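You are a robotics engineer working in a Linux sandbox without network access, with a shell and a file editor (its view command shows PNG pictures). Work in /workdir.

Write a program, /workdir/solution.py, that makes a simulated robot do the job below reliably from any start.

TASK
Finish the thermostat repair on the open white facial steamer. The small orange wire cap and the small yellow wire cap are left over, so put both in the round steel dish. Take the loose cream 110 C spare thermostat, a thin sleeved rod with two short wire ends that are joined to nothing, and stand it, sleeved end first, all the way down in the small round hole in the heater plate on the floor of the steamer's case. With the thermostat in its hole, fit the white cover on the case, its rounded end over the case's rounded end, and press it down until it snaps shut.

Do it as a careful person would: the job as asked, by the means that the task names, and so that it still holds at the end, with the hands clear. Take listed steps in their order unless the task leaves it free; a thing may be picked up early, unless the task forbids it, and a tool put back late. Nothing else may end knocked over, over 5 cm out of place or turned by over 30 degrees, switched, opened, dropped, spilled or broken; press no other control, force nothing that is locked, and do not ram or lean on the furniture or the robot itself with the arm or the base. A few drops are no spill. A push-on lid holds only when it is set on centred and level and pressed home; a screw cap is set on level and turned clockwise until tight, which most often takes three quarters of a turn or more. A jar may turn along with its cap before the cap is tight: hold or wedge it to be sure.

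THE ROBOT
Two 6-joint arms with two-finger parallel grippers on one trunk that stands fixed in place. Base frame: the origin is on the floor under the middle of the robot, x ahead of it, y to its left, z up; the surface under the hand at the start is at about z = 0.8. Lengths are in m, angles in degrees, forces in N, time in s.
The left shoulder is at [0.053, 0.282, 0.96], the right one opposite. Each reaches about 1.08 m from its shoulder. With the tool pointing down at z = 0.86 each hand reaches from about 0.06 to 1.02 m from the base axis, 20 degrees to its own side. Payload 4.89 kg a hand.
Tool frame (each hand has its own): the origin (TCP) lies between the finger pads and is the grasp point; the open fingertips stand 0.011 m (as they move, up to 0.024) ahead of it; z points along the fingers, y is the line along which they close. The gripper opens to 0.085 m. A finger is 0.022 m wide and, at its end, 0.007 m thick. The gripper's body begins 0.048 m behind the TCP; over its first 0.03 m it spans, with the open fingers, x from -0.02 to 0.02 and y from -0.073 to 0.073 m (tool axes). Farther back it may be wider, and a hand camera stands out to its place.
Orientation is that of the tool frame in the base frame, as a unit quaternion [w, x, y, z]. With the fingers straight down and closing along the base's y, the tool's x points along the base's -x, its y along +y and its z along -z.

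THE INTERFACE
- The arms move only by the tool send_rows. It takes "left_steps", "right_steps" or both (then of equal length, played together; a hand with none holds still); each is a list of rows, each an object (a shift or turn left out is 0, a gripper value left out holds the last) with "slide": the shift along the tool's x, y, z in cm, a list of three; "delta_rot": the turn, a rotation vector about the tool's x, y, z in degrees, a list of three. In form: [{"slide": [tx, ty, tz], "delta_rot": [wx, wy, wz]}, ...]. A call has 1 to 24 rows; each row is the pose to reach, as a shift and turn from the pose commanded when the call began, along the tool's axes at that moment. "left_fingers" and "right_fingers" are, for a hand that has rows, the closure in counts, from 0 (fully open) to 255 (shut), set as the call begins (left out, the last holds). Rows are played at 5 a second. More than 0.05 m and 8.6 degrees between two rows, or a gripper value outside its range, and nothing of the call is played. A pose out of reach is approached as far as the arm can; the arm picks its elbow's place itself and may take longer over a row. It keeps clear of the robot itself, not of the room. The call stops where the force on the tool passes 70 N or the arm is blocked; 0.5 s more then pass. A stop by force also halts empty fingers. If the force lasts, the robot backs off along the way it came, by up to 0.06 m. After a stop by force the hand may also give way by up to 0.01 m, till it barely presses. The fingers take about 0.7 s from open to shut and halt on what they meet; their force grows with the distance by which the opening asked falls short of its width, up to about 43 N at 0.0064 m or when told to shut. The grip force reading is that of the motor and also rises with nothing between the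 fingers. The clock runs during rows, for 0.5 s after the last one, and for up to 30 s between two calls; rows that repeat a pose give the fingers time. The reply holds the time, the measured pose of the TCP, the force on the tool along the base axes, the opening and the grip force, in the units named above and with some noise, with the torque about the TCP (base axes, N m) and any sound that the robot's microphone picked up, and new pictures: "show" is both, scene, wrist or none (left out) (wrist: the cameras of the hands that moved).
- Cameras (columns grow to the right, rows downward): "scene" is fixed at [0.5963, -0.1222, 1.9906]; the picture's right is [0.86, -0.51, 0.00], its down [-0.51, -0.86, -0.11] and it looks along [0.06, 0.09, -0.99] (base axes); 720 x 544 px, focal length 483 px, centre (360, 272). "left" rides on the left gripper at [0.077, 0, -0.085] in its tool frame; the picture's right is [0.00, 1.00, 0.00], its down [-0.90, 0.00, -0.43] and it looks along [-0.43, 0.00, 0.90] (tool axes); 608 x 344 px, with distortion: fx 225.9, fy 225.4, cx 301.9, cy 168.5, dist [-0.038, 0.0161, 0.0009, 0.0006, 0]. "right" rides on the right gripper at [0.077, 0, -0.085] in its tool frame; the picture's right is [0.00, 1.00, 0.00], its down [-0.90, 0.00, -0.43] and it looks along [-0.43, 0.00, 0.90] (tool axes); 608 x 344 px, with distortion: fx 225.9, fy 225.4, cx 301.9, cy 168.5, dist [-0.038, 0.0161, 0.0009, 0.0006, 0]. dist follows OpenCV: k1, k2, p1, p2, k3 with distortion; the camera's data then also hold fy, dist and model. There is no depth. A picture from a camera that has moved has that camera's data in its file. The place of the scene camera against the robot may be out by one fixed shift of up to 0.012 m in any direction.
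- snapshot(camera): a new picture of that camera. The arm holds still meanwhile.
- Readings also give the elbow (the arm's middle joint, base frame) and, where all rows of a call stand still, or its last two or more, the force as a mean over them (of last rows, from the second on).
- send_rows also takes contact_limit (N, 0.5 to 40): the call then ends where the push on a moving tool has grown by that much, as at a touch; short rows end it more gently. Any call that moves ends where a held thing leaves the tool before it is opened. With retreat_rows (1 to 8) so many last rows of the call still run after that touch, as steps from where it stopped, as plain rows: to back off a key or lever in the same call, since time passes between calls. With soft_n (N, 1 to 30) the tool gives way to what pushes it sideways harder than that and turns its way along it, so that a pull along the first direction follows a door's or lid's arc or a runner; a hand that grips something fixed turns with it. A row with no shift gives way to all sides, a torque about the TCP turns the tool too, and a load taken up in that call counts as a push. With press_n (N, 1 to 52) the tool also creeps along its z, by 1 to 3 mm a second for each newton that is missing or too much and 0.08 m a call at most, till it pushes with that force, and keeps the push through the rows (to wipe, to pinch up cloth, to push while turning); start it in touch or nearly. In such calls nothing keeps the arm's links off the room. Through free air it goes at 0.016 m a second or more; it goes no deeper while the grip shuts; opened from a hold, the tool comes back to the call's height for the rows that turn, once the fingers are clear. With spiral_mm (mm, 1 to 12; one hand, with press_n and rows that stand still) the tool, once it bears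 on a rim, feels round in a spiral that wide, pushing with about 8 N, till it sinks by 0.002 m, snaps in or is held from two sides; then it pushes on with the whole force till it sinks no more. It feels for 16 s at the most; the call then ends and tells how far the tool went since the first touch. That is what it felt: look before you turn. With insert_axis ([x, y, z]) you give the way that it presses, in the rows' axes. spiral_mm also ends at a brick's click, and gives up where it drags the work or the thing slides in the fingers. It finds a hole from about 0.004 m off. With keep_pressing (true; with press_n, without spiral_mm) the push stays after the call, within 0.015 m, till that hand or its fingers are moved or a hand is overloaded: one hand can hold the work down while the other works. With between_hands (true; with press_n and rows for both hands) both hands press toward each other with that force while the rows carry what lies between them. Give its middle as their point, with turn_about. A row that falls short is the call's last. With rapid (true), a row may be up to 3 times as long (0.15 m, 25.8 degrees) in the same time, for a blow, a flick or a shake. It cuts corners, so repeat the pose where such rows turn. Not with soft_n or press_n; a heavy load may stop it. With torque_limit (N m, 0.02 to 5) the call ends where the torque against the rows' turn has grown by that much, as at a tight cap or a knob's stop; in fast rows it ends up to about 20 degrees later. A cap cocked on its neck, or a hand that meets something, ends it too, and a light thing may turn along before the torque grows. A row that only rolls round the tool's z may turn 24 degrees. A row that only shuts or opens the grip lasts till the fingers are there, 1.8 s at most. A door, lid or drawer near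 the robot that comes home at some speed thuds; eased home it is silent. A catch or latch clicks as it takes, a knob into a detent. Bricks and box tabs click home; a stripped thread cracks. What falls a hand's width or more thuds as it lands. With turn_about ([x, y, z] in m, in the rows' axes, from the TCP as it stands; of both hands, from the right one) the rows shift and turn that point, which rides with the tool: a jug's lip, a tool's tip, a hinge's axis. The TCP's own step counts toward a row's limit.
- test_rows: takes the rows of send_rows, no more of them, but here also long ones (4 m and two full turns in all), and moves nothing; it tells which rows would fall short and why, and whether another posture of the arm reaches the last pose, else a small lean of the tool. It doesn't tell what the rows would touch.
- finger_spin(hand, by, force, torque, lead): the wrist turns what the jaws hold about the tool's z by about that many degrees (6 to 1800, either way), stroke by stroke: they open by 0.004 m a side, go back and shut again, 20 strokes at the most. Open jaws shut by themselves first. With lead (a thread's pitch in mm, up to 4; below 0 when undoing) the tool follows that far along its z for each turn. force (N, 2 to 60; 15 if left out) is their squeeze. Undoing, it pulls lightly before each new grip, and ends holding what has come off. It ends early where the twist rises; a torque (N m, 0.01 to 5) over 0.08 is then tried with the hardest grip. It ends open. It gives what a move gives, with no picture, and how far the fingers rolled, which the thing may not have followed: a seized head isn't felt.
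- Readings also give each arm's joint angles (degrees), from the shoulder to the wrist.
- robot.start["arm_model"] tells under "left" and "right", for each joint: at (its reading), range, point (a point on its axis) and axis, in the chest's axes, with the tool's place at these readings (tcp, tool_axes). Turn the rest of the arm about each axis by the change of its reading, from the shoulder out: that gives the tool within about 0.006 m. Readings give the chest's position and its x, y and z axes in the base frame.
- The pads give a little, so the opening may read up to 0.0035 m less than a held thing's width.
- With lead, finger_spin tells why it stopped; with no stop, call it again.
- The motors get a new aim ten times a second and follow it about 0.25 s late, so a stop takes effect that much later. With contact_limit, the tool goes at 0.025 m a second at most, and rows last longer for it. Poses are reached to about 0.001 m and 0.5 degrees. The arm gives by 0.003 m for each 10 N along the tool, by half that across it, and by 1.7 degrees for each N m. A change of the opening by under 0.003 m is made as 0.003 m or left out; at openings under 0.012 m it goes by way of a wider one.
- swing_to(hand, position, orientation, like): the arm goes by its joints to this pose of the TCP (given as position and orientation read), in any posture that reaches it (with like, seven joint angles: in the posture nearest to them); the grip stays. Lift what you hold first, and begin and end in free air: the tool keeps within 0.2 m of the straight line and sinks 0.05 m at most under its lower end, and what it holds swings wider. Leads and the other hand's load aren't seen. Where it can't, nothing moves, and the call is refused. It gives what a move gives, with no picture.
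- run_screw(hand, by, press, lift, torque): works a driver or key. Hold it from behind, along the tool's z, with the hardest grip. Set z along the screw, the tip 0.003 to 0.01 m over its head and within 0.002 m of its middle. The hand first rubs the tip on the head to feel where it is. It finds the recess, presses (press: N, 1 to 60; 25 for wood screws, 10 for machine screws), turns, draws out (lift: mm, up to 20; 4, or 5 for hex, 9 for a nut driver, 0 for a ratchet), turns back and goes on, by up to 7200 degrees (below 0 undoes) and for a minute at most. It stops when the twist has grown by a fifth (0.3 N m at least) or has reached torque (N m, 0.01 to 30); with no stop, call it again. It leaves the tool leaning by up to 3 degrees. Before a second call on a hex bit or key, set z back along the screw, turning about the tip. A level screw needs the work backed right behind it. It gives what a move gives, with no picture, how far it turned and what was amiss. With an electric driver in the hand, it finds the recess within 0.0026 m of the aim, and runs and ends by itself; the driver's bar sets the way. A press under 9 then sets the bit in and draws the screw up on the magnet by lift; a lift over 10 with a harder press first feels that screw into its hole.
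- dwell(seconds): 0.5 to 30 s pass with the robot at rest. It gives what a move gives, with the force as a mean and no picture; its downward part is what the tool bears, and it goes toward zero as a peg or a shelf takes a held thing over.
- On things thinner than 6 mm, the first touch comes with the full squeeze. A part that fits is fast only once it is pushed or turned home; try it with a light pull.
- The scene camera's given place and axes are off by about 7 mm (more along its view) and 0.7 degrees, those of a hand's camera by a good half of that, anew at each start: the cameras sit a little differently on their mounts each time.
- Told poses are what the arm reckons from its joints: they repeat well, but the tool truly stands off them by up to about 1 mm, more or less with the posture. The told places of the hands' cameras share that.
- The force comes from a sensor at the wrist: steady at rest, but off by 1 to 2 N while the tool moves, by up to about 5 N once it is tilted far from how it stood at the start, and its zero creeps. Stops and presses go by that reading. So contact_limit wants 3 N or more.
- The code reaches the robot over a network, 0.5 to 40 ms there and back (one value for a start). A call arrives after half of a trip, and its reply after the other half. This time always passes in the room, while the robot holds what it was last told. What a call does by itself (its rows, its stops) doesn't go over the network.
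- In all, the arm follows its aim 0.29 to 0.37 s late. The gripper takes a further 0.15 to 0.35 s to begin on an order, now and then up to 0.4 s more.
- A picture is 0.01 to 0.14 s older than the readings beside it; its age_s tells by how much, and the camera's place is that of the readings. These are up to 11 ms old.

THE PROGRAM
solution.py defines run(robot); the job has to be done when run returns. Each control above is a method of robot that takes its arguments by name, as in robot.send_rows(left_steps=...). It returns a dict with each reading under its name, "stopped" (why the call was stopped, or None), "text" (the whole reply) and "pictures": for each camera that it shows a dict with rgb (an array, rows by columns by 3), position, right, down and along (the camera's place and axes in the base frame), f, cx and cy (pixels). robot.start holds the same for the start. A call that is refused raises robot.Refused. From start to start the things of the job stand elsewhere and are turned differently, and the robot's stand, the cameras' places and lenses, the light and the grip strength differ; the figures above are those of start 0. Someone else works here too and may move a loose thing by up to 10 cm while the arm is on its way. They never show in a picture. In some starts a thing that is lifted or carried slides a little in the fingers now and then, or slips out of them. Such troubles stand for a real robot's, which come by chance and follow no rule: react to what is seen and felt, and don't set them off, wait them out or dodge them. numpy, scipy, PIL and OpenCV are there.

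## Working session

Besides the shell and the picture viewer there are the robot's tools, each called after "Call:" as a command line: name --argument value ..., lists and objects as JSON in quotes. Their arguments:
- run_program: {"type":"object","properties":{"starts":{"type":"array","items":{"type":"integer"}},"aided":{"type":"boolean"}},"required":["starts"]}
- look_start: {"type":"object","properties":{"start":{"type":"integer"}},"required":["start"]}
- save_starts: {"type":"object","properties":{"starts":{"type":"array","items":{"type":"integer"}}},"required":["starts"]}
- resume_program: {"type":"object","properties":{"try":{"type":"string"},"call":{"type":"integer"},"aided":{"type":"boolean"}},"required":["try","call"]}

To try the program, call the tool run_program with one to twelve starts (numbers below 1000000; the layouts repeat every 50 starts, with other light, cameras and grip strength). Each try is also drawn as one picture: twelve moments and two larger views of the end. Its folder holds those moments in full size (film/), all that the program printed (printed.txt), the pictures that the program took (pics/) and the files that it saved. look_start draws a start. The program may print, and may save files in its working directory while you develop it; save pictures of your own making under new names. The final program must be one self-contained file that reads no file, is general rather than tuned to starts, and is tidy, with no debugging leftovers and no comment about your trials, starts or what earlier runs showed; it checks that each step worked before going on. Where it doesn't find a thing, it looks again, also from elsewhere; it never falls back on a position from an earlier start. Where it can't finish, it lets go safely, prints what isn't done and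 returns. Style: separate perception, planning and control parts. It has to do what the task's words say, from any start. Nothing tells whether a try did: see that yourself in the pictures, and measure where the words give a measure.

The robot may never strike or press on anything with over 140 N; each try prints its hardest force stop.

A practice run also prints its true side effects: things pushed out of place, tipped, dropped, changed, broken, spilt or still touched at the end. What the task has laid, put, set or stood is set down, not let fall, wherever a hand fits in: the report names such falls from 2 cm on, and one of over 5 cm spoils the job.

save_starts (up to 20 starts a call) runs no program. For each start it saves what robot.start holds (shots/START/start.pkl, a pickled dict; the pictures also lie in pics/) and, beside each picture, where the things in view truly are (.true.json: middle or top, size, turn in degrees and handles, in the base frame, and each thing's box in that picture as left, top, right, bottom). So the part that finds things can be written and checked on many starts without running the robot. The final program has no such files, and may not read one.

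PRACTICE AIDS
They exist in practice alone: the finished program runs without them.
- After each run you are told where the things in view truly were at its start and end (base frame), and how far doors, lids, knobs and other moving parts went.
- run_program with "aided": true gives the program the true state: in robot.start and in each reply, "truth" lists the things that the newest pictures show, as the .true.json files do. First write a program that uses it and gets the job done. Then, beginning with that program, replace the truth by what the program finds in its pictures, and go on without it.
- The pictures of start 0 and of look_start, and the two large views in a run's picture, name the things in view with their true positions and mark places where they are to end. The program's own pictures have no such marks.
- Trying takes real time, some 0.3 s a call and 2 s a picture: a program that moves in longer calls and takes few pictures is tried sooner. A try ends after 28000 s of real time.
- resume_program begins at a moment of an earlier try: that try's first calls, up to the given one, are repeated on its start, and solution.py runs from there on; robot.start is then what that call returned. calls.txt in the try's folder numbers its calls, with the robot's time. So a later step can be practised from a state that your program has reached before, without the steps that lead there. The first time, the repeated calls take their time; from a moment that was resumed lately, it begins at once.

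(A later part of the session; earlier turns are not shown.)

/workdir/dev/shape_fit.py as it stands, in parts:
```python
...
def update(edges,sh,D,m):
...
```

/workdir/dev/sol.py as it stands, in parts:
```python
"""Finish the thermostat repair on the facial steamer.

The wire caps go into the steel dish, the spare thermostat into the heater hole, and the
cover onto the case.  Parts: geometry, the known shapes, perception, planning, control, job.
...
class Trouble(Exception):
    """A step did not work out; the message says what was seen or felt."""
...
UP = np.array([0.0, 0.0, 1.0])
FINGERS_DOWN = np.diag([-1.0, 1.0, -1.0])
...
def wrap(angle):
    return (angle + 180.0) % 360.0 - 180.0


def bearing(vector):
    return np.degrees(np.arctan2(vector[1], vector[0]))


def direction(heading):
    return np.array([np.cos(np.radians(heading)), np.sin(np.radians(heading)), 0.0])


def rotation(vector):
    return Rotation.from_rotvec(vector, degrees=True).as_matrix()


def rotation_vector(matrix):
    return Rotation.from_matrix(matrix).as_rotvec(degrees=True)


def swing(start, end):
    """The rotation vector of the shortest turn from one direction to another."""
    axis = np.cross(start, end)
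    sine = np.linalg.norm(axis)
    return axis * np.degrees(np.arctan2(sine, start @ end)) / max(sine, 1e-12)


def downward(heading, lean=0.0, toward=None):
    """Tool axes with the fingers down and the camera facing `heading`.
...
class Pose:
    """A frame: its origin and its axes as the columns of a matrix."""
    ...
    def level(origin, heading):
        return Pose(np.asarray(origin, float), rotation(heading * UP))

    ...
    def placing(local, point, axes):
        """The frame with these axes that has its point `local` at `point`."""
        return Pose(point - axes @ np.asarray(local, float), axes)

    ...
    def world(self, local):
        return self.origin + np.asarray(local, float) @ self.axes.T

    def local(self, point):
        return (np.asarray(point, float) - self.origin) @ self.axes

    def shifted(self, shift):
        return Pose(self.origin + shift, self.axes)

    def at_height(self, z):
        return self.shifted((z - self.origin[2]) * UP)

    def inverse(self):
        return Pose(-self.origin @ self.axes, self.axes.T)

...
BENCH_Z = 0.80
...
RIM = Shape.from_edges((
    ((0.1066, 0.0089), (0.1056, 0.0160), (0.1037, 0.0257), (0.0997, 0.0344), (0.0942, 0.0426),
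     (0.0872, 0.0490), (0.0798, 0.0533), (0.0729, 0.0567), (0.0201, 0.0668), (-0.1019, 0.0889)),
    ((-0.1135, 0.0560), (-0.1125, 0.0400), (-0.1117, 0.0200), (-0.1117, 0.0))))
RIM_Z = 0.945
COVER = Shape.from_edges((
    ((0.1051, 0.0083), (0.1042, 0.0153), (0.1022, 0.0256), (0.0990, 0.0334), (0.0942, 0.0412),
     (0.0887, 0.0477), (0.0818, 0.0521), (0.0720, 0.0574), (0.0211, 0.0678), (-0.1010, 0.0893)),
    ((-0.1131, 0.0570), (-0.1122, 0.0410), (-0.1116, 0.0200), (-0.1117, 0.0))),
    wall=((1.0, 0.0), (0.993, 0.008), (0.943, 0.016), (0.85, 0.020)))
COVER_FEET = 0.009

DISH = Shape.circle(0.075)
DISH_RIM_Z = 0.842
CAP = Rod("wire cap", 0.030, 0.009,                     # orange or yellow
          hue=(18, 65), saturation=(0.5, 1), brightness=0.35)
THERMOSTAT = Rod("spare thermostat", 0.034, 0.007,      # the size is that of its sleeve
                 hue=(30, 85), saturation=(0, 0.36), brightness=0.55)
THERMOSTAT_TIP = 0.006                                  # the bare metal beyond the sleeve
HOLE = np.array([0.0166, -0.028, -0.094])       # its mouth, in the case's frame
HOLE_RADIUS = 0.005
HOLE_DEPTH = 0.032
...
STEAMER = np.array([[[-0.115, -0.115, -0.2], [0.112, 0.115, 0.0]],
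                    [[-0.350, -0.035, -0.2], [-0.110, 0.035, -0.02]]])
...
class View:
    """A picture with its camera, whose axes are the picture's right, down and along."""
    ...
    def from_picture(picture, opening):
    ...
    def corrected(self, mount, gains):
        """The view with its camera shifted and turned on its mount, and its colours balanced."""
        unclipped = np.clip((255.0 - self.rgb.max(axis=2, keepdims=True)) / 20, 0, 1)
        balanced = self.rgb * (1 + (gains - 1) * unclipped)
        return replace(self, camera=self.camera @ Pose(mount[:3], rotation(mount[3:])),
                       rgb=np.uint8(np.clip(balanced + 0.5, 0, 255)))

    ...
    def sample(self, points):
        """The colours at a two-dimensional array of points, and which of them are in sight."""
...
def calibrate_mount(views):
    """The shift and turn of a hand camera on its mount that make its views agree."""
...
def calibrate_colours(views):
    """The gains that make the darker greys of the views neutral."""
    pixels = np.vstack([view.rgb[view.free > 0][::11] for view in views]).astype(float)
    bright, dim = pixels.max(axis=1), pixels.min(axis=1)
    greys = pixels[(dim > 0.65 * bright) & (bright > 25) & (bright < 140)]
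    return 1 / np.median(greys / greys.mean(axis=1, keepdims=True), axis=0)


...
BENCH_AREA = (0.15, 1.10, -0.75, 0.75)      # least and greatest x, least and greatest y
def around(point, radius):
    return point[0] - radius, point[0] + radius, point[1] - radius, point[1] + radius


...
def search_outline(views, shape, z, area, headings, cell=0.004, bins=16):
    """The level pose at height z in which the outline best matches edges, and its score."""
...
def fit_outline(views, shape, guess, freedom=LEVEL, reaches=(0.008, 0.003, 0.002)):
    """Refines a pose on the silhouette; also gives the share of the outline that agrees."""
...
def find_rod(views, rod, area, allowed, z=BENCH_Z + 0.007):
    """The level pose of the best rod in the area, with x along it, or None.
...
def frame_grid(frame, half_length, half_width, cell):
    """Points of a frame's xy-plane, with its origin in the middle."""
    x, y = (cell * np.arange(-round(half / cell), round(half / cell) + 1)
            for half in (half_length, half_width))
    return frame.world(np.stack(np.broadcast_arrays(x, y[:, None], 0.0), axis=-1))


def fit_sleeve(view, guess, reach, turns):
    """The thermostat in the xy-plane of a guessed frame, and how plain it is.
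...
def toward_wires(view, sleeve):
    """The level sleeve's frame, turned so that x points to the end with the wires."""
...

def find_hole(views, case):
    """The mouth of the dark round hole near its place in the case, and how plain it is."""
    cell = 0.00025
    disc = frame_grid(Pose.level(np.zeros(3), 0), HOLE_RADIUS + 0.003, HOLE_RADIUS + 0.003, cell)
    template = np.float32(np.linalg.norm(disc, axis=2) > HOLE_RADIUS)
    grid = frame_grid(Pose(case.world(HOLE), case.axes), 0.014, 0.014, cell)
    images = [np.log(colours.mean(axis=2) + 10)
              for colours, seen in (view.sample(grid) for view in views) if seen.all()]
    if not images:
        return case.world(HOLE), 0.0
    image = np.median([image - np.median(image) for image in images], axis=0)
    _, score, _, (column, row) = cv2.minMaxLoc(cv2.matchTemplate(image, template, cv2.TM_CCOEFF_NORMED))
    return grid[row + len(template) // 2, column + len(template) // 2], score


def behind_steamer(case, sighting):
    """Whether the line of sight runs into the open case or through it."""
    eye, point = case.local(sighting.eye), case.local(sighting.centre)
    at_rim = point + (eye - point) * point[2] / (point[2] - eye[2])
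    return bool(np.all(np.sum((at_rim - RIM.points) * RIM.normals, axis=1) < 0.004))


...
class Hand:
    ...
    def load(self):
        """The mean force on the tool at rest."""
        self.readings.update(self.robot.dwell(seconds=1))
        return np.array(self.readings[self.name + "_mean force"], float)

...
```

```bash
cd /workdir && python3 - <<'E'
s=open('src/2c_small.py').read()
a=s.index('def find_hole'); b=s.index('def behind_steamer')
s=s[:a]+'''def hole_plainness(views, case):
    """How plainly the best of the views shows an empty dark hole at its place in the case."""
    cell, radius = 0.00025, HOLE_RADIUS + 0.003
    disc = frame_grid(Pose.level(np.zeros(3), 0), radius, radius, cell)
    template = np.float32(np.linalg.norm(disc, axis=2) > HOLE_RADIUS)
    grid = frame_grid(Pose(case.world(HOLE), case.axes), radius + 0.002, radius + 0.002, cell)
    images = [np.log(colours.mean(axis=2) + 10)
              for colours, seen in (view.sample(grid) for view in views) if seen.all()]
    return max((cv2.matchTemplate(image, template, cv2.TM_CCOEFF_NORMED).max() for image in images),
               default=0.0)


'''+s[b:]
open('src/2c_small.py','w').write(s)
E
cat > src/2d_things.py <<'E'
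# ---------------------------------------------------------------------------------------
# Perception: the things of the job.  Each finder gives a pose, or None.
# ---------------------------------------------------------------------------------------

ALL_HEADINGS = range(0, 360, 4)


def find_outline(views, shape, z, area, headings):
    """Searches for a level outline and refines it."""
    guess, _ = search_outline(views, shape, z + shape.wall[-1, 1] / 3, area, headings)
    pose, share = fit_outline(views, shape, guess.at_height(z), reaches=(0.012, 0.006, 0.003, 0.002))
    return pose if share > 0.5 else None


def find_case(views, area):
    return find_outline(views, RIM, RIM_Z, area, ALL_HEADINGS)


def find_cover(views, area):
    return find_outline(views, COVER, BENCH_Z + COVER_FEET, area, ALL_HEADINGS)


def find_dish(views, area):
    dish, score = search_outline(views, DISH, DISH_RIM_Z, area, [0], cell=0.003)
    return dish if score > 0.45 else None


def is_in_dish(point, dish):
    return np.linalg.norm((point - dish.origin)[:2]) < DISH_RADIUS


def find_loose_cap(views, area, case, dish):
    """A wire cap that is neither in the steamer nor in the dish."""
    return find_rod(views, CAP, area,
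                    lambda s: not behind_steamer(case, s) and not is_in_dish(s.centre, dish))


def find_thermostat(views, area, case):
    return find_rod(views, THERMOSTAT, area, lambda s: not behind_steamer(case, s))


def measure_thermostat(view, rough):
    """The frame of the thermostat that lies on the bench, from a close view."""
    lying = toward_wires(view, rough.at_height(BENCH_Z + THERMOSTAT.width / 2))
    sleeve, score = fit_sleeve(view, lying, 0.006, range(-6, 7))
    return sleeve if score > 0.6 else None


E
sed -i 's/^DISH = Shape.circle(0.075)/DISH_RADIUS = 0.075\nDISH = Shape.circle(DISH_RADIUS)/' src/1_shapes.py
cat > src/3_planning.py <<'E'
# ---------------------------------------------------------------------------------------
# Planning: arms and routes
# ---------------------------------------------------------------------------------------

# Places in the tool frame.
CAMERA = np.array([0.077, 0.0, -0.085])
SIGHT = np.array([-0.21, 0.0, 0.98])        # the line of sight that the fingers leave most free
FINGERTIPS = 0.024                          # ahead of the TCP, when the fingers are nearly shut
WRIST = np.array([0.0, 0.0, -0.30])
HAND = np.array([[x, side * y, z] for side in (-1, 1) for x, y, z in (
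    (0.0, 0.02, FINGERTIPS), (0.0, 0.05, 0.01), (0.0, 0.073, -0.05), (0.10, 0.03, -0.07))])

FULL_OPENING = 0.085
GIVE_PER_NEWTON = 0.0003
LOW_TRAVEL_Z = 0.89
LAMP_Z = 1.20       # behind the steamer a lamp hangs over the bench, down to about this height


def finger_counts(opening):
    return int(round(np.interp(opening, [0, 0.0059, 0.0149, 0.0285, FULL_OPENING],
                               [255, 235, 210, 170, 0])))


@dataclass(frozen=True)
class Arm:
    """What is needed of an arm's build to keep its wrist within its range."""
    base: np.ndarray
    wrist_offset: float

    @staticmethod
    def from_model(model, chest):
        base = np.array(model["point"][0], float)
        offset = (np.array(model["tcp"]) - base) @ np.array(model["axis"][1])
        return Arm(base + chest, -np.sign(base[1]) * abs(offset))

    @property
    def side(self):
        return np.sign(self.base[1])

    @property
    def parking(self):
        return Pose(np.array([0.36, 0.56 * self.side, 1.15]), downward(0))

    def plane(self, point):
        """The heading of the arm's plane when its hand is at the point."""
        reach = (point - self.base)[:2]
        sine = np.clip(self.wrist_offset / np.linalg.norm(reach), -1, 1)
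        return bearing(reach) - np.degrees(np.arcsin(sine))

    def _lean_and_heading(self, pose):
        lean = swing(-UP, pose.axes[:, 2])
        heading = bearing((rotation(lean).T @ pose.axes @ FINGERS_DOWN)[:, 0])
        plane = self.plane(pose.origin)
        return lean, plane + wrap(heading - plane)

    def line(self, start, end, step, turn=7.0):
        """Poses along a straight line, turning the way that the wrist's range allows."""
        (lean0, heading0), (lean1, heading1) = map(self._lean_and_heading, (start, end))
        angle = np.hypot(np.linalg.norm(lean1 - lean0), heading1 - heading0)
        count = int(np.ceil(max(np.linalg.norm(end.origin - start.origin) / step, angle / turn, 1)))
        return [Pose(start.origin + t * (end.origin - start.origin),
                     rotation(lean0 + t * (lean1 - lean0))
                     @ downward(heading0 + t * (heading1 - heading0)))
                for t in np.arange(1, count + 1) / count]

    def path(self, waypoints, step, turn=7.0):
        return [pose for start, end in itertools.pairwise(waypoints)
                for pose in self.line(start, end, step, turn)]

    def postures(self, point, headings):
        """Tool axes for work at the point: upright first, then leaning to reach far or near."""
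        plane = self.plane(point)
        outward = 1 if np.linalg.norm((point - self.base)[:2]) > 0.55 else -1
        return [downward(heading, outward * lean, plane)
                for lean in (0, 8, 16, 24, 32) for heading in headings]


@dataclass(frozen=True)
class Room:
    """What the hands keep clear of on their ways: the steamer, and the lamp behind it."""
    case: Pose

    def _under_lamp(self, pose):
        """How far the wrist reaches in behind the steamer, and how far above the lamp's height."""
        wrist = pose.world(WRIST)
        return wrist[0] - (self.case.origin[0] + 0.135), wrist[2] - LAMP_Z

    def is_clear(self, pose, body):
        points = self.case.local(pose.world(body))[:, None]
        inside = (points > STEAMER[:, 0] - 0.02) & (points < STEAMER[:, 1] + 0.02)
        return not inside.all(axis=2).any() and min(self._under_lamp(pose)) < 0.03

    def _way_up(self, pose, z):
        """Waypoints up to the height, backing out from under the lamp where that is needed."""
        top = pose.at_height(z)
        behind, above = self._under_lamp(top)
        if min(behind, above) <= 0:
            return [pose, top]
        return [pose, pose.at_height(max(pose.origin[2], z - above)), top.shifted([-behind, 0, 0])]

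    def routes(self, arm, start, goal, body):
        """Lists of waypoints to the goal: those round the steamer first, then one over it."""
        hang = -min((body @ pose.axes[2]).min() for pose in (start, goal))
        lowest = max(LOW_TRAVEL_Z, start.origin[2], goal.origin[2])
        for z in (lowest, max(lowest, RIM_Z + 0.03 + hang)):
            out, back = self._way_up(start, z), self._way_up(goal, z)
            middle = arm.line(out[-1], back[-1], 0.01)
            nearest = min(middle, key=lambda pose: np.linalg.norm(pose.origin - self.case.origin))
            away = (nearest.origin - self.case.origin) * [1, 1, 0]
            detour = nearest.shifted(0.25 * direction(bearing(away)) - away)
            for between in ([], [detour]):
                waypoints = out + between + back[::-1]
                if all(self.is_clear(pose, body) for pose in arm.path(waypoints[1:-1], 0.02)):
                    yield without_repeats(waypoints)[1:]


def without_repeats(poses):
    return poses[:1] + [b for a, b in itertools.pairwise(poses)
                        if not (np.allclose(a.origin, b.origin, atol=2e-4) and np.allclose(a.axes, b.axes))]


# ---------------------------------------------------------------------------------------
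# Planning: where to look from and how to grip
# ---------------------------------------------------------------------------------------

def viewpoint(target, distance, axes):
    """The tool pose from which the hand's camera sees the target at that distance."""
    return Pose.placing(CAMERA + distance * SIGHT, target, axes)


def viewpoints(arm, target, distance, heading=None):
    """Such poses in their order of preference."""
    heading = arm.plane(target) if heading is None else heading
    return [viewpoint(target, distance, axes) for turn in (0, -45, 45, -90, 90)
            for axes in arm.postures(target, [heading + turn])]


def overview_poses(arm):
    """Poses from which the hand's camera sees its half of the bench."""
    return [Pose(np.array([x, y * arm.side, 1.16]), downward(heading * arm.side, lean))
            for x, y, heading, lean in ((0.40, 0.45, -40, -10), (0.42, 0.22, 0, 0),
                                        (0.42, 0.16, -85, -12), (0.60, 0.22, -30, 10),
                                        (0.62, 0.42, 0, 0))]


def ring_poses(arm, target):
    """Views of the target in many orientations, on which a camera can be calibrated."""
    plane = arm.plane(target)
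    return [viewpoint(target, distance,
                      downward(plane + arm.side * heading, lean, plane + arm.side * toward))
            for heading, lean, toward, distance in (
                (-110, 0, 0, 0.26), (-110, 25, -110, 0.26), (-55, -12, -55, 0.24), (0, 25, 0, 0.26),
                (0, -12, 0, 0.22), (55, 15, -40, 0.26), (110, 25, 110, 0.26), (110, 0, 0, 0.24),
                (160, 0, 0, 0.24))]


def cap_grasps(arm, cap):
    """Tool poses with the fingertips on either side of the cap."""
    plane = arm.plane(cap.origin)
    headings = sorted((cap.heading, cap.heading + 180), key=lambda h: abs(wrap(h - plane)))
    return [Pose.placing([0, 0, FINGERTIPS - CAP.width / 2], cap.origin, axes)
            for axes in arm.postures(cap.origin, headings)]


def dish_places(arm, dish, side):
    """Tool poses with the fingertips on the floor of the dish, to one side of its middle."""
    plane = arm.plane(dish.origin)
    spot = dish.at_height(BENCH_Z).origin + side * 0.017 * direction(plane + 90)
    return [Pose.placing([0, 0, FINGERTIPS], spot, axes)
            for axes in arm.postures(spot, [plane, plane - 45, plane + 45])]


# The thermostat's frame in the hand that lifts it off the bench by its sleeve, and in the
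# hand that then takes it over by its wires.
BY_SLEEVE = Pose(np.array([-0.010, 0.0, FINGERTIPS - 0.0032]), FINGERS_DOWN)
BY_WIRES = Pose(np.array([0.0065, 0.0, 0.049]), np.array([[0.0, 1, 0], [0, 0, -1], [-1, 0, 0]]))
TIP = np.array([-THERMOSTAT.length / 2 - THERMOSTAT_TIP, 0.0, 0.0])     # in its own frame


def handover_poses(giver, dish):
    """The poses of giver and taker, leaning toward each other over a free part of the bench."""
    places = [np.array([0.40, y * giver.side, 0.93]) for y in (0.18, 0.08, -0.02)]
    place = max(places, key=lambda p: min(np.linalg.norm((p - dish.origin)[:2]), 0.2))
    give = Pose(place, downward(-90 * giver.side, 45))
    take = Pose.placing(BY_WIRES.origin, give.world(BY_SLEEVE.origin), downward(0, 45, 90 * giver.side))
    return give, take


def insertion_pose(case, rod):
    """The tool pose that has the rod, given in the tool frame, upright at the hole's mouth."""
    axes = downward(case.heading - 79)      # the hand fits between the wires this way round
    axes = rotation(swing(axes @ rod.axes[:, 0], UP)) @ axes
    return Pose.placing(rod.world(TIP), case.world(HOLE), axes)


def search_offsets():
    """Level shifts in rings round the aim, nearest first."""
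    return [radius * direction(360 * k / count)
            for radius, count in ((0.0, 1), (0.0025, 6), (0.005, 10)) for k in range(count)]


# The cover is held by the catch at its nose, with the pads against its wall.
AT_CATCH = Pose(np.array([0.1205, 0.0, BENCH_Z + FINGERTIPS - BENCH_Z - COVER_FEET]), downward(180))


E
cat > src/4_control.py <<'E'
# ---------------------------------------------------------------------------------------
# Control
# ---------------------------------------------------------------------------------------

ROWS_PER_CALL = 24


@dataclass(frozen=True)
class Load:
    """A held thing: its points in the tool frame, its least width, and where it can be put back."""
    name: str
    points: np.ndarray
    width: float
    rest: Pose


class Hand:
    """One arm with its gripper and camera.  `aim` is the pose last commanded."""

    def __init__(self, robot, name, readings):
        self.robot, self.name, self.readings = robot, name, readings
        self.arm = Arm.from_model(robot.start["arm_model"][name], readings["chest position"])
        self.aim = self.pose
        self.mount, self.gains = np.zeros(6), np.ones(3)
        self.load = None

    @property
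    def pose(self):
        w, x, y, z = self.readings[self.name + "_orientation"]
        return Pose(np.array(self.readings[self.name + "_position"], float),
                    Rotation.from_quat([x, y, z, w]).as_matrix())

    @property
    def opening(self):
        return self.readings[self.name + "_gripper_width"]

    @property
    def body(self):
        return np.vstack([HAND, self.load.points]) if self.load else HAND

    def _rows(self, poses):
        return [{"slide": (100 * self.aim.local(pose.origin)).tolist(),
                 "delta_rot": rotation_vector(self.aim.axes.T @ pose.axes).tolist()}
                for pose in poses]

    def _play(self, poses, opening=None, **options):
        """Plays the poses as rows, and gives the reply of the last call."""
        if opening is not None:
            options[self.name + "_fingers"] = finger_counts(opening)
        for first in range(0, len(poses), ROWS_PER_CALL):
            part = poses[first:first + ROWS_PER_CALL]
            try:
                reply = self.robot.send_rows(**{self.name + "_steps": self._rows(part)}, **options)
            except self.robot.Refused as refusal:
                raise Trouble(f"the {self.name} arm refused a move: {refusal}") from refusal
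            self.readings.update(reply)
            self.aim = self.pose if reply["stopped"] else part[-1]
            self._check_load(reply)
            if reply["stopped"]:
                break
        return reply

    def _check_load(self, reply):
        if self.load and self.opening < self.load.width:
            lost, self.load = self.load, None
            raise Trouble(f"the {lost.name} slipped out of the {self.name} hand")

    def can_follow(self, waypoints):
        poses = self.arm.path([self.aim, *waypoints], step=0.25, turn=45)
        try:
            reply = self.robot.test_rows(**{self.name + "_steps": self._rows(poses)})
        except self.robot.Refused:
            return False
        return not any("fall short" in key for key in reply)

    def move(self, goal, step=0.04, opening=None):
        """Goes straight to the pose through free air."""
        step = min(step, 0.025) if self.load else step
        reply = self._play(self.arm.line(self.aim, goal, step) + [goal], opening)
        if reply["stopped"]:
            raise Trouble(f"the {self.name} hand was stopped: {reply['stopped']}")
        if np.linalg.norm(self.pose.origin - goal.origin) > 0.005:
            self.aim = self.pose
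            raise Trouble(f"the {self.name} hand fell short of its goal")

    def travel(self, room, goals, above=0.0, opening=None):
        """Goes to the first of the goals that it can reach, or stops that far above it."""
        for goal in goals:
            hover = goal.shifted(above * UP)
            for route in room.routes(self.arm, self.aim, hover, self.body):
                if room.is_clear(hover, self.body) and self.can_follow([*route, goal]):
                    for waypoint in route:
                        self.move(waypoint, opening=opening)
                    return goal
        raise Trouble(f"the {self.name} hand has no way to its goal")

    def feel(self, shift, force=3.0):
        """Moves slowly by at most `shift`, and tells whether something was touched."""
        poses = self.arm.line(self.aim, self.aim.shifted(shift), step=0.004)
        return bool(self._play(poses, contact_limit=force)["stopped"])

    def nudge(self, shift):
        self.move(self.aim.shifted(shift), step=0.015)

    def press(self, force):
        """Pushes along the fingers, and tells whether a snap was heard."""
        reply = self._play([self.aim] * 4, press_n=force)
        self.aim = self.pose.shifted(self.pose.axes[:, 2] * GIVE_PER_NEWTON * force)
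        return "snap" in str(reply.get("heard", ""))

    def grip(self, opening):
        """Sets the fingers, which lets go of any load, and gives the opening that they reach."""
        self.load = None
        self._play([self.aim], opening)
        return self.opening

    def look(self):
        reply = self.robot.snapshot(camera=self.name)
        self.readings.update(reply)
        view = View.from_picture(reply["pictures"][self.name], self.opening)
        return view.corrected(self.mount, self.gains)

    def look_from(self, poses):
        """Views from those of the poses, all high over the bench, that the arm can reach."""
        views = []
        for pose in poses:
            if self.can_follow([pose]):
                self.move(pose, opening=FULL_OPENING)
                views.append(self.look())
        return views

    def calibrate(self, views):
        """Calibrates the camera on its first views, and gives them corrected."""
        self.mount, self.gains = calibrate_mount(views), calibrate_colours(views)
        return [view.corrected(self.mount, self.gains) for view in views]


E
cat > src/5_job.py <<'E'
# ---------------------------------------------------------------------------------------
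# The job
# ---------------------------------------------------------------------------------------

TRIES = 5


class Job:
    """The steps of the repair, with what has been seen of the bench so far."""

    def __init__(self, robot):
        readings = dict(robot.start)
        self.hands = [Hand(robot, name, readings) for name in ("left", "right")]
        self.overview = []
        self.room = self.dish = None

    @property
    def case(self):
        return self.room.case

    def hands_for(self, point):
        """The hand on the point's side of the steamer, and the other."""
        return self.hands if point[1] > self.case.origin[1] else self.hands[::-1]

    # -- Looking ------------------------------------------------------------------------

    def park(self, hand):
        if self.room:
            hand.travel(self.room, [hand.arm.parking])
        else:
            hand.move(hand.arm.parking)

    def look_over_bench(self, hand):
        views = hand.look_from(overview_poses(hand.arm))
        hand.move(hand.arm.parking)
        return views

    def survey(self):
        """Finds the steamer, and calibrates the hand cameras on views of it."""
        for hand in self.hands:
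            self.park(hand)
        seen = [self.look_over_bench(hand) for hand in self.hands]
        rough, _ = search_outline(seen[0] + seen[1], RIM, RIM_Z, BENCH_AREA, ALL_HEADINGS)
        for hand, views in zip(self.hands, seen):
            views += hand.look_from(ring_poses(hand.arm, rough.origin))
            hand.move(hand.arm.parking)
            self.overview += hand.calibrate(views)
        case = find_case(self.overview, around(rough.origin, 0.05))
        if case is None:
            raise Trouble("the open steamer was not found")
        self.room = Room(case)

    def find(self, name, finder):
        """Finds a thing in the last views of the whole bench, or else in new ones."""
        found = finder(self.overview, BENCH_AREA)
        if found is None:
            for hand in self.hands:
                self.park(hand)
            self.overview = [view for hand in self.hands for view in self.look_over_bench(hand)]
            found = finder(self.overview, BENCH_AREA)
        if found is None:
            raise Trouble(f"the {name} was not found")
        return found

    def look_closely(self, hand, name, finder, place, distance, heading=None):
        """Looks where a thing was last seen, following it if it has moved; gives pose and view."""
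        for farther in (0.0, 0.0, 0.06, 0.0, 0.0):
            hand.travel(self.room, viewpoints(hand.arm, place, distance + farther, heading),
                        opening=None if hand.load else FULL_OPENING)
            view = hand.look()
            found = finder([view], around(place, 0.15))
            if found is not None and np.linalg.norm(found.origin - place) < 0.03:
                return found, view
            if found is not None:
                place = found.origin
            else:
                heading = hand.aim.heading + 180 + 45 * hand.arm.side
        self.overview = []
        raise Trouble(f"the {name} is no longer where it was seen")

    def measure_case(self, hand, heading):
        case, view = self.look_closely(hand, "steamer", find_case, self.case.origin, 0.22, heading)
        self.room = Room(case)
        return view

    # -- Handling -----------------------------------------------------------------------

    def touch_bench(self, hand, reach):
        """Lowers the fingertips until they touch the bench, and lifts them just off it."""
        if not hand.feel(-reach * UP):
            raise Trouble("the fingers did not reach the bench")
        if hand.pose.world([0, 0, FINGERTIPS])[2] > BENCH_Z + 0.013:
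            raise Trouble("the fingers met something above the bench")
        hand.move(hand.pose.shifted(0.001 * UP))

    def take(self, hand, load, squeeze=0.0):
        width = hand.grip(squeeze)
        if width < load.width:
            raise Trouble(f"the fingers shut without the {load.name}")
        hand.load = load

    def let_go(self, hand):
        hand.grip(hand.opening + 0.012)

    def put_back(self, hand):
        """Sets down what the hand holds where it came from."""
        hand.travel(self.room, [hand.load.rest], above=0.04)
        hand.feel(-0.06 * UP)
        self.let_go(hand)

    def clear_hands(self):
        for hand in self.hands:
            if hand.load:
                self.put_back(hand)
            self.park(hand)

    # -- The wire caps ------------------------------------------------------------------

    def find_loose_cap(self, views, area):
        return find_loose_cap(views, area, self.case, self.dish)

    def stow_cap(self, side):
        self.dish = self.dish or self.find("dish", find_dish)
        rough = self.find("wire cap", self.find_loose_cap)
        hand, _ = self.hands_for(rough.origin)
        cap, _ = self.look_closely(hand, "wire cap", self.find_loose_cap, rough.origin, 0.19)
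        note("cap", cap)
        hand.travel(self.room, cap_grasps(hand.arm, cap), above=0.03, opening=0.026)
        self.touch_bench(hand, 0.045)
        self.take(hand, Load("wire cap", np.array([[0, 0, FINGERTIPS]]), 0.006, hand.aim), 0.004)
        note("gripped", hand.pose, hand.opening)
        self.dish, _ = self.look_closely(hand, "dish", find_dish, self.dish.origin, 0.20)
        note("dish", self.dish)
        hand.travel(self.room, dish_places(hand.arm, self.dish, side), above=0.05)
        hand.look()
        hand.nudge(-0.03 * UP)
        hand.feel(-0.03 * UP)
        note("down", hand.pose, hand.opening)
        hand.look()
        self.let_go(hand)
        self.dish, view = self.look_closely(hand, "dish", find_dish, self.dish.origin, 0.20)

    def stow_caps(self):
        for side in (1, -1):
            self.stow_cap(side)

    # -- The thermostat -----------------------------------------------------------------

    def find_thermostat(self, views, area):
        return find_thermostat(views, area, self.case)

    def pick_thermostat(self, hand, rough):
        rough, view = self.look_closely(hand, "thermostat", self.find_thermostat, rough.origin, 0.17)
        sleeve = measure_thermostat(view, rough)
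        if sleeve is None:
            raise Trouble("what was taken for the thermostat does not look like it")
        note("sleeve", sleeve)
        hand.travel(self.room, [sleeve @ BY_SLEEVE.inverse()], above=0.03, opening=0.028)
        self.touch_bench(hand, 0.045)
        self.take(hand, Load("thermostat", BY_SLEEVE.world([TIP, -2 * TIP]), 0.003, hand.aim))
        note("gripped", hand.pose, hand.opening)

    def hand_over(self, giver, taker):
        give, take = handover_poses(giver.arm, self.dish)
        giver.travel(self.room, [give])
        taker.travel(self.room, [take.shifted(-0.06 * take.axes[:, 2])], opening=0.026)
        taker.move(take, step=0.02)
        width = taker.grip(0.0)
        note("wires", taker.pose, width)
        if not 0.0005 < width < 0.004:
            taker.grip(0.026)
            taker.nudge(-0.06 * take.axes[:, 2])
            raise Trouble("the thermostat's wires did not come between the fingers")
        rest = Pose(giver.load.rest.origin, downward(0, 60, 90 * giver.arm.side))
        giver.grip(0.028)
        taker.load = Load("thermostat", BY_WIRES.world([TIP]), 0.0005, rest)
        giver.nudge(-0.04 * give.axes[:, 2])

    def measure_rod(self, watcher, holder):
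        """The thermostat's frame in the tool frame of the hand that holds it."""
        rod = holder.pose @ BY_WIRES
        watcher.move(viewpoint(rod.origin, 0.18, watcher.aim.axes), opening=FULL_OPENING)
        rod, score = fit_sleeve(watcher.look(), rod, 0.012, range(-20, 21))
        note("rod", holder.pose.inverse() @ rod, score, rotation_vector(BY_WIRES.axes.T @ holder.pose.axes.T @ rod.axes))
        holder.look()
        if score < 0.5:
            raise Trouble("the thermostat is not to be seen in the hand")
        return holder.pose.inverse() @ rod

    def insert(self, hand, rod):
        mouth = insertion_pose(self.case, rod)
        hand.move(hand.aim.at_height(mouth.origin[2] + 0.13))
        hand.move(mouth.shifted(0.13 * UP))
        hand.look()
        hand.move(mouth.shifted(0.05 * UP), step=0.02)
        hand.look()
        for offset in search_offsets():
            hand.move(mouth.shifted(offset).at_height(hand.aim.origin[2]))
            hand.feel((mouth.origin[2] - HOLE_DEPTH - 0.01 - hand.aim.origin[2]) * UP)
            depth = mouth.origin[2] - hand.pose.origin[2]
            note("depth", hand.pose, depth, offset)
            if depth > HOLE_DEPTH / 2:
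                break
            hand.nudge(0.004 * UP)
        else:
            hand.move(mouth.shifted(0.13 * UP), step=0.02)
            raise Trouble("the thermostat did not find the hole")
        hand.grip(0.0127)
        hand.move(hand.aim.at_height(mouth.origin[2] + 0.13), step=0.015)

    def fit_thermostat(self):
        rough = self.find("thermostat", self.find_thermostat)
        giver, taker = self.hands_for(rough.origin)
        self.park(giver)
        view = self.measure_case(taker, self.case.heading - 79)
        note("case", self.case, hole_plainness(self.overview, self.case))
        self.park(taker)
        self.pick_thermostat(giver, rough)
        self.hand_over(giver, taker)
        rod = self.measure_rod(giver, taker)
        self.park(giver)
        self.insert(taker, rod)
        views = taker.look_from(ring_poses(taker.arm, self.case.origin)[3::3])
        note("filled", self.case, hole_plainness(views, self.case))
        self.park(taker)

    # -- The cover ----------------------------------------------------------------------

    def pick_cover(self, hand, rough):
        cover, view = self.look_closely(hand, "cover", find_cover, rough.origin, 0.27, rough.heading + 180)
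        note("cover", cover)
        grasp = cover @ AT_CATCH
        hand.travel(self.room, [grasp], above=0.05, opening=0.018)
        hand.look()
        self.touch_bench(hand, 0.065)
        hand.move(grasp.at_height(hand.aim.origin[2] + 0.0005))
        hand.move(hand.aim.shifted(-0.0085 * cover.axes[:, 0]), step=0.003)
        held = AT_CATCH.shifted([-0.0055, 0, 0]).inverse()
        self.take(hand, Load("cover", held.world(COVER.points - COVER_FEET * UP), 0.006, hand.aim))
        note("gripped", hand.pose, hand.opening)

    def lay_cover(self, hand):
        place = self.case @ AT_CATCH.shifted([-0.0015, 0, 0])
        place = place.at_height(RIM_Z + FINGERTIPS)
        hand.travel(self.room, [place], above=0.035)
        hand.look()
        hand.feel(-0.045 * UP)
        note("laid", hand.pose, hand.pose.origin - place.origin, wrap(hand.pose.heading - place.heading))
        hand.grip(0.025)
        hand.nudge(0.04 * UP)

    def fit_cover(self):
        rough = self.find("cover", find_cover)
        hand, _ = self.hands_for(rough.origin)
        self.measure_case(hand, self.case.heading + 180)
        note("case", self.case)
        self.pick_cover(hand, rough)
        self.lay_cover(hand)
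        self.measure_seat(hand)
        centre = Pose(self.case.world([-0.013, 0, 0.024 + FINGERTIPS]), hand.aim.axes)
        hand.travel(self.room, [centre], above=0.02, opening=0.0)
        hand.feel(-0.03 * UP)
        note("top", hand.pose)
        for force in (20, 30, 40, 52):
            if hand.press(force):
                print("SNAP", force)
                break
        hand.nudge(0.04 * UP)
        hand.feel(-0.045 * UP)
        note("top", hand.pose)
        hand.nudge(0.04 * UP)
        self.measure_seat(hand)
        self.park(hand)

    def measure_seat(self, hand):
        hand.travel(self.room, viewpoints(hand.arm, self.case.origin, 0.22, self.case.heading + 180),
                    opening=FULL_OPENING)
        cover, share = fit_outline([hand.look()], COVER, self.case.shifted(0.004 * UP))
        note("seat", self.case.inverse() @ cover, share)


def run(robot):
    job = Job(robot)
    for step in (job.survey, job.stow_caps, job.fit_thermostat, job.fit_cover):
        try:
            step()
        except Trouble as trouble:
            print("TROUBLE", trouble)
            job.clear_hands()


E
cat > dev/trace.py <<'E'
import pickle as _pk, time as _tm
np.set_printoptions(precision=4, suppress=True, linewidth=200)
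_R={}
def note(tag,*a):
    out=[]
    for x in a:
        if isinstance(x,Pose): out.append(f"{x.origin.round(4).tolist()} h{x.heading:.2f}")
        elif isinstance(x,(float,np.floating)): out.append(f"{x:.4f}")
        else: out.append(str(x))
    print(f"[{_R.get('rd',{}).get('clock',0):.0f} p{_R.get('n',0)-1}]",tag,*out,flush=True)
_look=Hand.look; _init=Hand.__init__; _play0=Hand._play
def _init2(s,robot,name,rd): _init(s,robot,name,rd); _R['rd']=rd
def _look2(s):
    v=_look(s); n=_R.get('n',0); _R['n']=n+1
    _pk.dump(dict(rgb=v.rgb,free=v.free,camera=(v.camera.origin,v.camera.axes),lens=v.lens,dist=v.distortion,hand=s.name,tool=(s.pose.origin,s.pose.axes),width=s.opening,mount=s.mount,gains=s.gains,truth=s.readings.get('truth')),open(f'p{n}.pkl','wb'))
    return v
def _play2(s,*a,**k):
    try: return _play0(s,*a,**k)
    finally:
        r=s.readings
        if (r.get('stopped') and not (k.get('contact_limit') and 'contact' in r['stopped'])) or r.get('heard'): note('   !',s.name,r.get('stopped'),r.get('heard'),s.pose,s.opening)
        r.pop('heard',None)
Hand.look=_look2; Hand.__init__=_init2; Hand._play=_play2
E
cat > build.sh <<'E'
#!/bin/sh
cd /workdir; cat src/*.py > dev/sol.py; cat dev/sol.py dev/trace.py $1 > solution.py
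E
./build.sh; python3 -c "import solution"
```

```text
(no output)
```

Call:
run_program --starts '[0]' --aided true

```text
start 0: the program crashed; ended at 251 s after 213 calls; force stops 0; side effects: none; picture: runs/014_start0/film.png
truly, at the start (base frame, m): wire cap middle [0.894, 0.316, 0.81], turned 96.0 degrees; steel parts dish middle [0.394, 0.026, 0.821], turned -82.0 degrees; wire cap middle [0.902, 0.277, 0.81], turned 79.0 degrees; spare thermostat middle [0.401, -0.15, 0.804], turned 90.0 degrees; heater hole top [0.673, 0.01, 0.819], turned -90.0 degrees; facial steamer middle [0.645, -0.008, 0.875], turned -90.0 degrees; steam nozzle middle [0.645, -0.25, 0.87], turned to 0.0 degrees (shut 0.0, open 90.0); heat knob middle [0.545, -0.024, 0.889], turned to 35.0 degrees (shut -35.0, open 35.0); white lamp lead middle [0.619, 0.076, 0.881]; steamer power switch middle [0.542, 0.031, 0.884], turned to -25.0 degrees (shut -25.0, open 25.0); insulating tape middle [0.65, 0.335, 0.814], turned 50.0 degrees; wired thermostat middle [0.596, -0.032, 0.844], turned 177.0 degrees; blue wire middle [0.661, 0.064, 0.871]; brown wire middle [0.619, 0.055, 0.851]; red wire middle [0.646, 0.04, 0.884]; thermostat lead middle [0.614, -0.004, 0.861]
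truly, at the end (base frame, m): wire cap middle [0.384, 0.012, 0.819], turned 55.0 degrees; steel parts dish middle [0.394, 0.026, 0.821], turned -82.0 degrees; wire cap middle [0.401, 0.042, 0.819], turned 55.0 degrees; spare thermostat middle [0.673, 0.01, 0.85], turned -169.0 degrees; heater hole top [0.673, 0.01, 0.819], turned -90.0 degrees; facial steamer middle [0.645, -0.008, 0.875], turned -90.0 degrees; arm set screw middle [0.641, -0.042, 0.886], turned to 0.0 degrees (shut 0.0, open 540.0); red wire splice middle [0.656, 0.0, 0.882], turned 105.0 degrees; heat knob middle [0.545, -0.024, 0.889], turned to 35.0 degrees (shut -35.0, open 35.0); white switch lead middle [0.605, 0.063, 0.9]; red wire middle [0.647, 0.04, 0.884]; front strap screw middle [0.621, -0.048, 0.86], turned to 0.0 degrees (shut 0.0, open 540.0); rear strap screw middle [0.669, -0.048, 0.86], turned to 0.0 degrees (shut 0.0, open 540.0); thermostat lead middle [0.615, -0.005, 0.861]; steamer power switch middle [0.542, 0.031, 0.884], turned to -25.0 degrees (shut -25.0, open 25.0); white lamp lead middle [0.619, 0.076, 0.881]
truly, parts that move: steam nozzle turns from 0 (shut) to 90 (open) degrees: 0 at the start, 0 to 0 on the way, 0 at the end; heat knob turns from -35 (shut) to 35 (open) degrees: 35 at the start, 35 to 35 on the way, 35 at the end; steamer power switch turns from -25 (shut) to 25 (open) degrees: -25 at the start, -25 to -25 on the way, -25 at the end; fuse test button slides from 0 (shut) to 2 (open) mm: -0 at the start, -0 to -0 on the way, -0 at the end; breaker test button slides from 0 (shut) to 2 (open) mm: -0 at the start, -0 to -0 on the way, -0 at the end; outlet breaker turns from -25 (shut) to 25 (open) degrees: 25 at the start, 25 to 25 on the way, 25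 at the end; arm set screw turns from 0 (shut) to 540 (open) degrees: 0 at the start, 0 to 0 on the way, 0 at the end; work lamp switch turns from -25 (shut) to 25 (open) degrees: 25 at the start, 25 to 25 on the way, 25 at the end
.393, 0.027, 0.842] h0.00
[171 p36]    ! left stopped in row 3 (left hand): the force on the tool changed by as much as was asked; the commanded pose now lies on the row's line, as far along as the tool got None [0.3843, 0.012, 0.8382] h145.20 0.0096
[171 p36] down [0.3843, 0.012, 0.8382] h145.20 0.0096
[180 p39] case [0.645, -0.007, 0.945] h90.05 0.8785
[192 p40] sleeve [0.3938, -0.1495, 0.8035] h0.21
[200 p40]    ! right stopped in row 10 (right hand): the force on the tool changed by as much as was asked; the commanded pose now lies on the row's line, as far along as the tool got None [0.3855, -0.1499, 0.8235] h-179.89 0.0285
[202 p40] gripped [0.3854, -0.1498, 0.8246] h-179.89 0.0065
[216 p40] wires [0.4058, -0.1228, 0.9566] h-179.85 0.0012
[221 p41] rod [0.0054, -0.0001, 0.0507] h-180.00 0.7474 [-0. -0. -1.]
[240 p44]    ! left stopped in row 23 (left hand): the force on the tool changed by as much as was asked; the commanded pose now lies on the row's line, as far along as the tool got None [0.677, 0.0123, 0.8931] h-168.75 0.0012
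[240 p44] depth [0.677, 0.0123, 0.8931] h-168.75 0.0317 [0. 0. 0.]
[251 p46] filled [0.645, -0.007, 0.945] h90.05 0.1697
TROUBLE the left hand has no way to its goal
Traceback (most recent call last):
  File "solution.py", line 1230, in run
    step()
    ~~~~^^
  File "solution.py", line 1169, in fit_thermostat
    self.park(taker)
    ~~~~~~~~~^^^^^^^
  File "solution.py", line 973, in park
    hand.travel(self.room, [hand.arm.parking])
    ~~~~~~~~~~~^^^^^^^^^^^^^^^^^^^^^^^^^^^^^^^
  File "solution.py", line 902, in travel
    raise Trouble(f"the {self.name} hand has no way to its goal")
<run_path>.Trouble: the left hand has no way to its goal

During handling of the above exception, another exception occurred:

Traceback (most recent call last):
  File "solution.py", line 1233, in run
    job.clear_hands()
    ~~~~~~~~~~~~~~~^^
  File "solution.py", line 1059, in clear_hands
    self.park(hand)
    ~~~~~~~~~^^^^^^
  File "solution.py", line 973, in park
    hand.travel(self.room, [hand.arm.parking])
    ~~~~~~~~~~~^^^^^^^^^^^^^^^^^^^^^^^^^^^^^^^
  File "solution.py", line 902, in travel
    raise Trouble(f"the {self.name} hand has no way to its goal")
<run_path>.Trouble: the left hand has no way to its goal
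```

```bash
cd /workdir && tail -8 runs/014_start0/calls.txt | cut -c1-300; grep -v '!' runs/014_start0/printed.txt | head -20; ls runs/014_start0 | head -80 | tr '\n' ' '
```

```text
206 250.7 s test_rows
207 250.7 s test_rows
208 250.8 s test_rows
209 250.8 s test_rows
210 250.8 s test_rows
211 250.8 s test_rows
212 250.9 s test_rows
213 250.9 s test_rows
[106 p28] cap [0.9035, 0.2765, 0.807] h168.97
[115 p28] gripped [0.9031, 0.2766, 0.8287] h169.09 0.0096
[125 p29] dish [0.393, 0.027, 0.842] h0.00
[130 p30] down [0.4023, 0.0416, 0.8382] h145.45 0.0096
[146 p34] cap [0.8935, 0.3162, 0.807] h-174.48
[156 p34] gripped [0.8941, 0.3154, 0.8291] h-174.73 0.0096
[166 p35] dish [0.393, 0.027, 0.842] h0.00
[171 p36] down [0.3843, 0.012, 0.8382] h145.20 0.0096
[180 p39] case [0.645, -0.007, 0.945] h90.05 0.8785
[192 p40] sleeve [0.3938, -0.1495, 0.8035] h0.21
[202 p40] gripped [0.3854, -0.1498, 0.8246] h-179.89 0.0065
[216 p40] wires [0.4058, -0.1228, 0.9566] h-179.85 0.0012
[221 p41] rod [0.0054, -0.0001, 0.0507] h-180.00 0.7474 [-0. -0. -1.]
[240 p44] depth [0.677, 0.0123, 0.8931] h-168.75 0.0317 [0. 0. 0.]
[251 p46] filled [0.645, -0.007, 0.945] h90.05 0.1697
TROUBLE the left hand has no way to its goal
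Traceback (most recent call last):
  File "solution.py", line 1230, in run
    step()
    ~~~~^^
calls.txt film film.png p0.pkl p1.pkl p10.pkl p11.pkl p12.pkl p13.pkl p14.pkl p15.pkl p16.pkl p17.pkl p18.pkl p19.pkl p2.pkl p20.pkl p21.pkl p22.pkl p23.pkl p24.pkl p25.pkl p26.pkl p27.pkl p28.pkl p29.pkl p3.pkl p30.pkl p31.pkl p32.pkl p33.pkl p34.pkl p35.pkl p36.pkl p37.pkl p38.pkl p39.pkl p4.pkl p40.pkl p41.pkl p42.pkl p43.pkl p44.pkl p45.pkl p46.pkl p5.pkl p6.pkl p7.pkl p8.pkl p9.pkl pics printed.txt solution.py 
```

View /workdir/runs/014_start0/film.png

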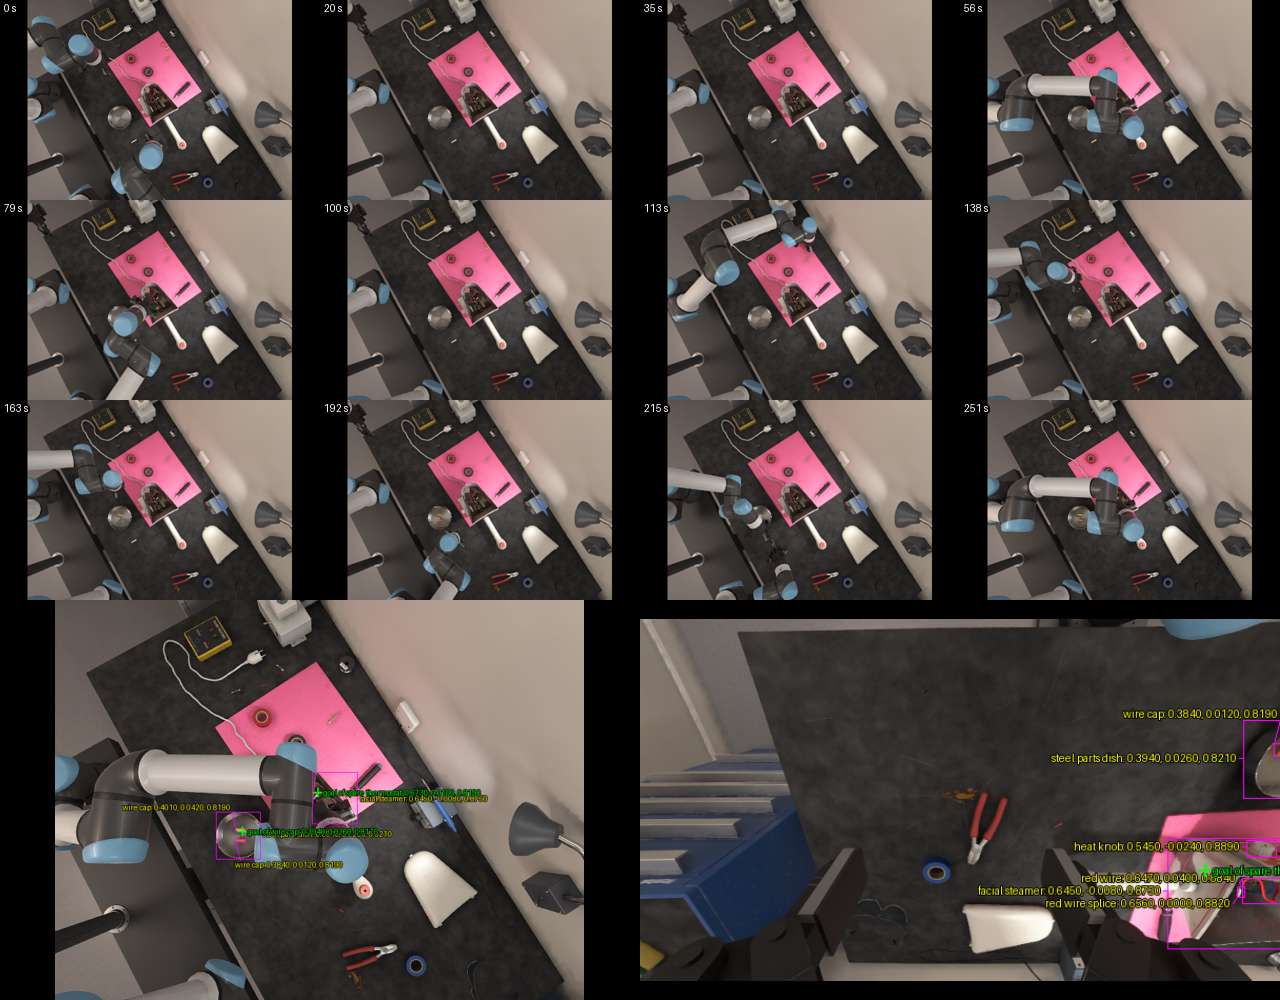

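```bash
cd /workdir && cat >> dev/trace.py <<'E'
def _can2(s,waypoints):
    poses = s.arm.path([s.aim, *waypoints], step=0.25, turn=45)
    try: reply = s.robot.test_rows(**{s.name + "_steps": s._rows(poses)})
    except s.robot.Refused as e: note('refused',e); return False
    bad=[k for k in reply if 'fall short' in k]
    if bad and _R.get('why'): note('short',s.name,len(poses),waypoints[-1],reply[bad[0]])
    return not bad
E
cat > dev/x.py <<'E'
def run(robot):
    job=Job(robot); h=job.hands[0]; _R['why']=1
    print(robot.start['left_joint angles'],h.aim)
    _can2(h,[h.arm.parking]); _can2(h,[h.aim.at_height(1.15),h.arm.parking])
    h.move(h.arm.parking); print(h.readings['left_joint angles'])
E
./build.sh dev/x.py; sed -n 198,206p runs/014_start0/calls.txt
```

```text
198 241.1 s send_rows
199 244.1 s send_rows
200 244.1 s test_rows
201 246.3 s send_rows
202 246.3 s snapshot
203 246.4 s test_rows
204 250.6 s send_rows
205 250.6 s snapshot
206 250.7 s test_rows
```

Call:
resume_program --try "014_start0" --call 205

```text
start 0: the program ran to its end; ended at 255 s after 3 calls; force stops 0; side effects: none; picture: runs/015_start0/film.png
truly, at the start (base frame, m): wire cap middle [0.894, 0.316, 0.81], turned 96.0 degrees; steel parts dish middle [0.394, 0.026, 0.821], turned -82.0 degrees; wire cap middle [0.902, 0.277, 0.81], turned 79.0 degrees; spare thermostat middle [0.401, -0.15, 0.804], turned 90.0 degrees; heater hole top [0.673, 0.01, 0.819], turned -90.0 degrees; facial steamer middle [0.645, -0.008, 0.875], turned -90.0 degrees; steam nozzle middle [0.645, -0.25, 0.87], turned to 0.0 degrees (shut 0.0, open 90.0); heat knob middle [0.545, -0.024, 0.889], turned to 35.0 degrees (shut -35.0, open 35.0); white lamp lead middle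 [0.619, 0.076, 0.881]; steamer power switch middle [0.542, 0.031, 0.884], turned to -25.0 degrees (shut -25.0, open 25.0); insulating tape middle [0.65, 0.335, 0.814], turned 50.0 degrees; wired thermostat middle [0.596, -0.032, 0.844], turned 177.0 degrees; blue wire middle [0.661, 0.064, 0.871]; brown wire middle [0.619, 0.055, 0.851]; red wire middle [0.646, 0.04, 0.884]; thermostat lead middle [0.614, -0.004, 0.861]
truly, at the end (base frame, m): wire cap middle [0.384, 0.012, 0.819], turned 55.0 degrees; steel parts dish middle [0.394, 0.026, 0.821], turned -82.0 degrees; wire cap middle [0.401, 0.042, 0.819], turned 55.0 degrees; spare thermostat middle [0.673, 0.01, 0.85], turned -169.0 degrees; heater hole top [0.673, 0.01, 0.819], turned -90.0 degrees; facial steamer middle [0.645, -0.008, 0.875], turned -90.0 degrees; pliers middle [0.559, -0.518, 0.808], turned -15.0 degrees; steamer cord middle [0.543, 0.491, 0.807]; fuse test button middle [0.594, 0.68, 0.831], slid to -0.0 (shut 0.0, open 0.002); blackened fuse middle [0.62, 0.47, 0.803], turned -11.0 degrees; fuse tester middle [0.63, 0.68, 0.818], turned -90.0 degrees
truly, parts that move: steam nozzle turns from 0 (shut) to 90 (open) degrees: 0 at the start, 0 to 0 on the way, 0 at the end; heat knob turns from -35 (shut) to 35 (open) degrees: 35 at the start, 35 to 35 on the way, 35 at the end; steamer power switch turns from -25 (shut) to 25 (open) degrees: -25 at the start, -25 to -25 on the way, -25 at the end; fuse test button slides from 0 (shut) to 2 (open) mm: -0 at the start, -0 to -0 on the way, -0 at the end; work lamp switch turns from -25 (shut) to 25 (open) degrees: 25 at the start, 25 to 25 on the way, 25 at the end; arm set screw turns from 0 (shut) to 540 (open) degrees: 0 at the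 start, 0 to 0 on the way, 0 at the end; front strap screw turns from 0 (shut) to 540 (open) degrees: 0 at the start, 0 to 0 on the way, 0 at the end; rear strap screw turns from 0 (shut) to 540 (open) degrees: 0 at the start, 0 to 0 on the way, 0 at the end
[36.1, 51.7, 0.0, 19.4, 57.8, 111.3, 123.4] Pose(origin=array([ 0.6386, -0.0593,  1.1076]), axes=array([[-0.0823, -0.9958,  0.0399],
       [-0.903 ,  0.0915,  0.4199],
       [-0.4218, -0.0015, -0.9067]]))
[251 p-1] short left 4 [0.36, 0.56, 1.15] h180.00 row 1 (row 1: joint 3 at its end (1 is at the shoulder); short by 0.015 m and 0.0 degrees; another posture of the arm reaches the last pose)
[-48.8, -25.9, 0.0, 108.3, 82.8, 90.0, -49.0]
```

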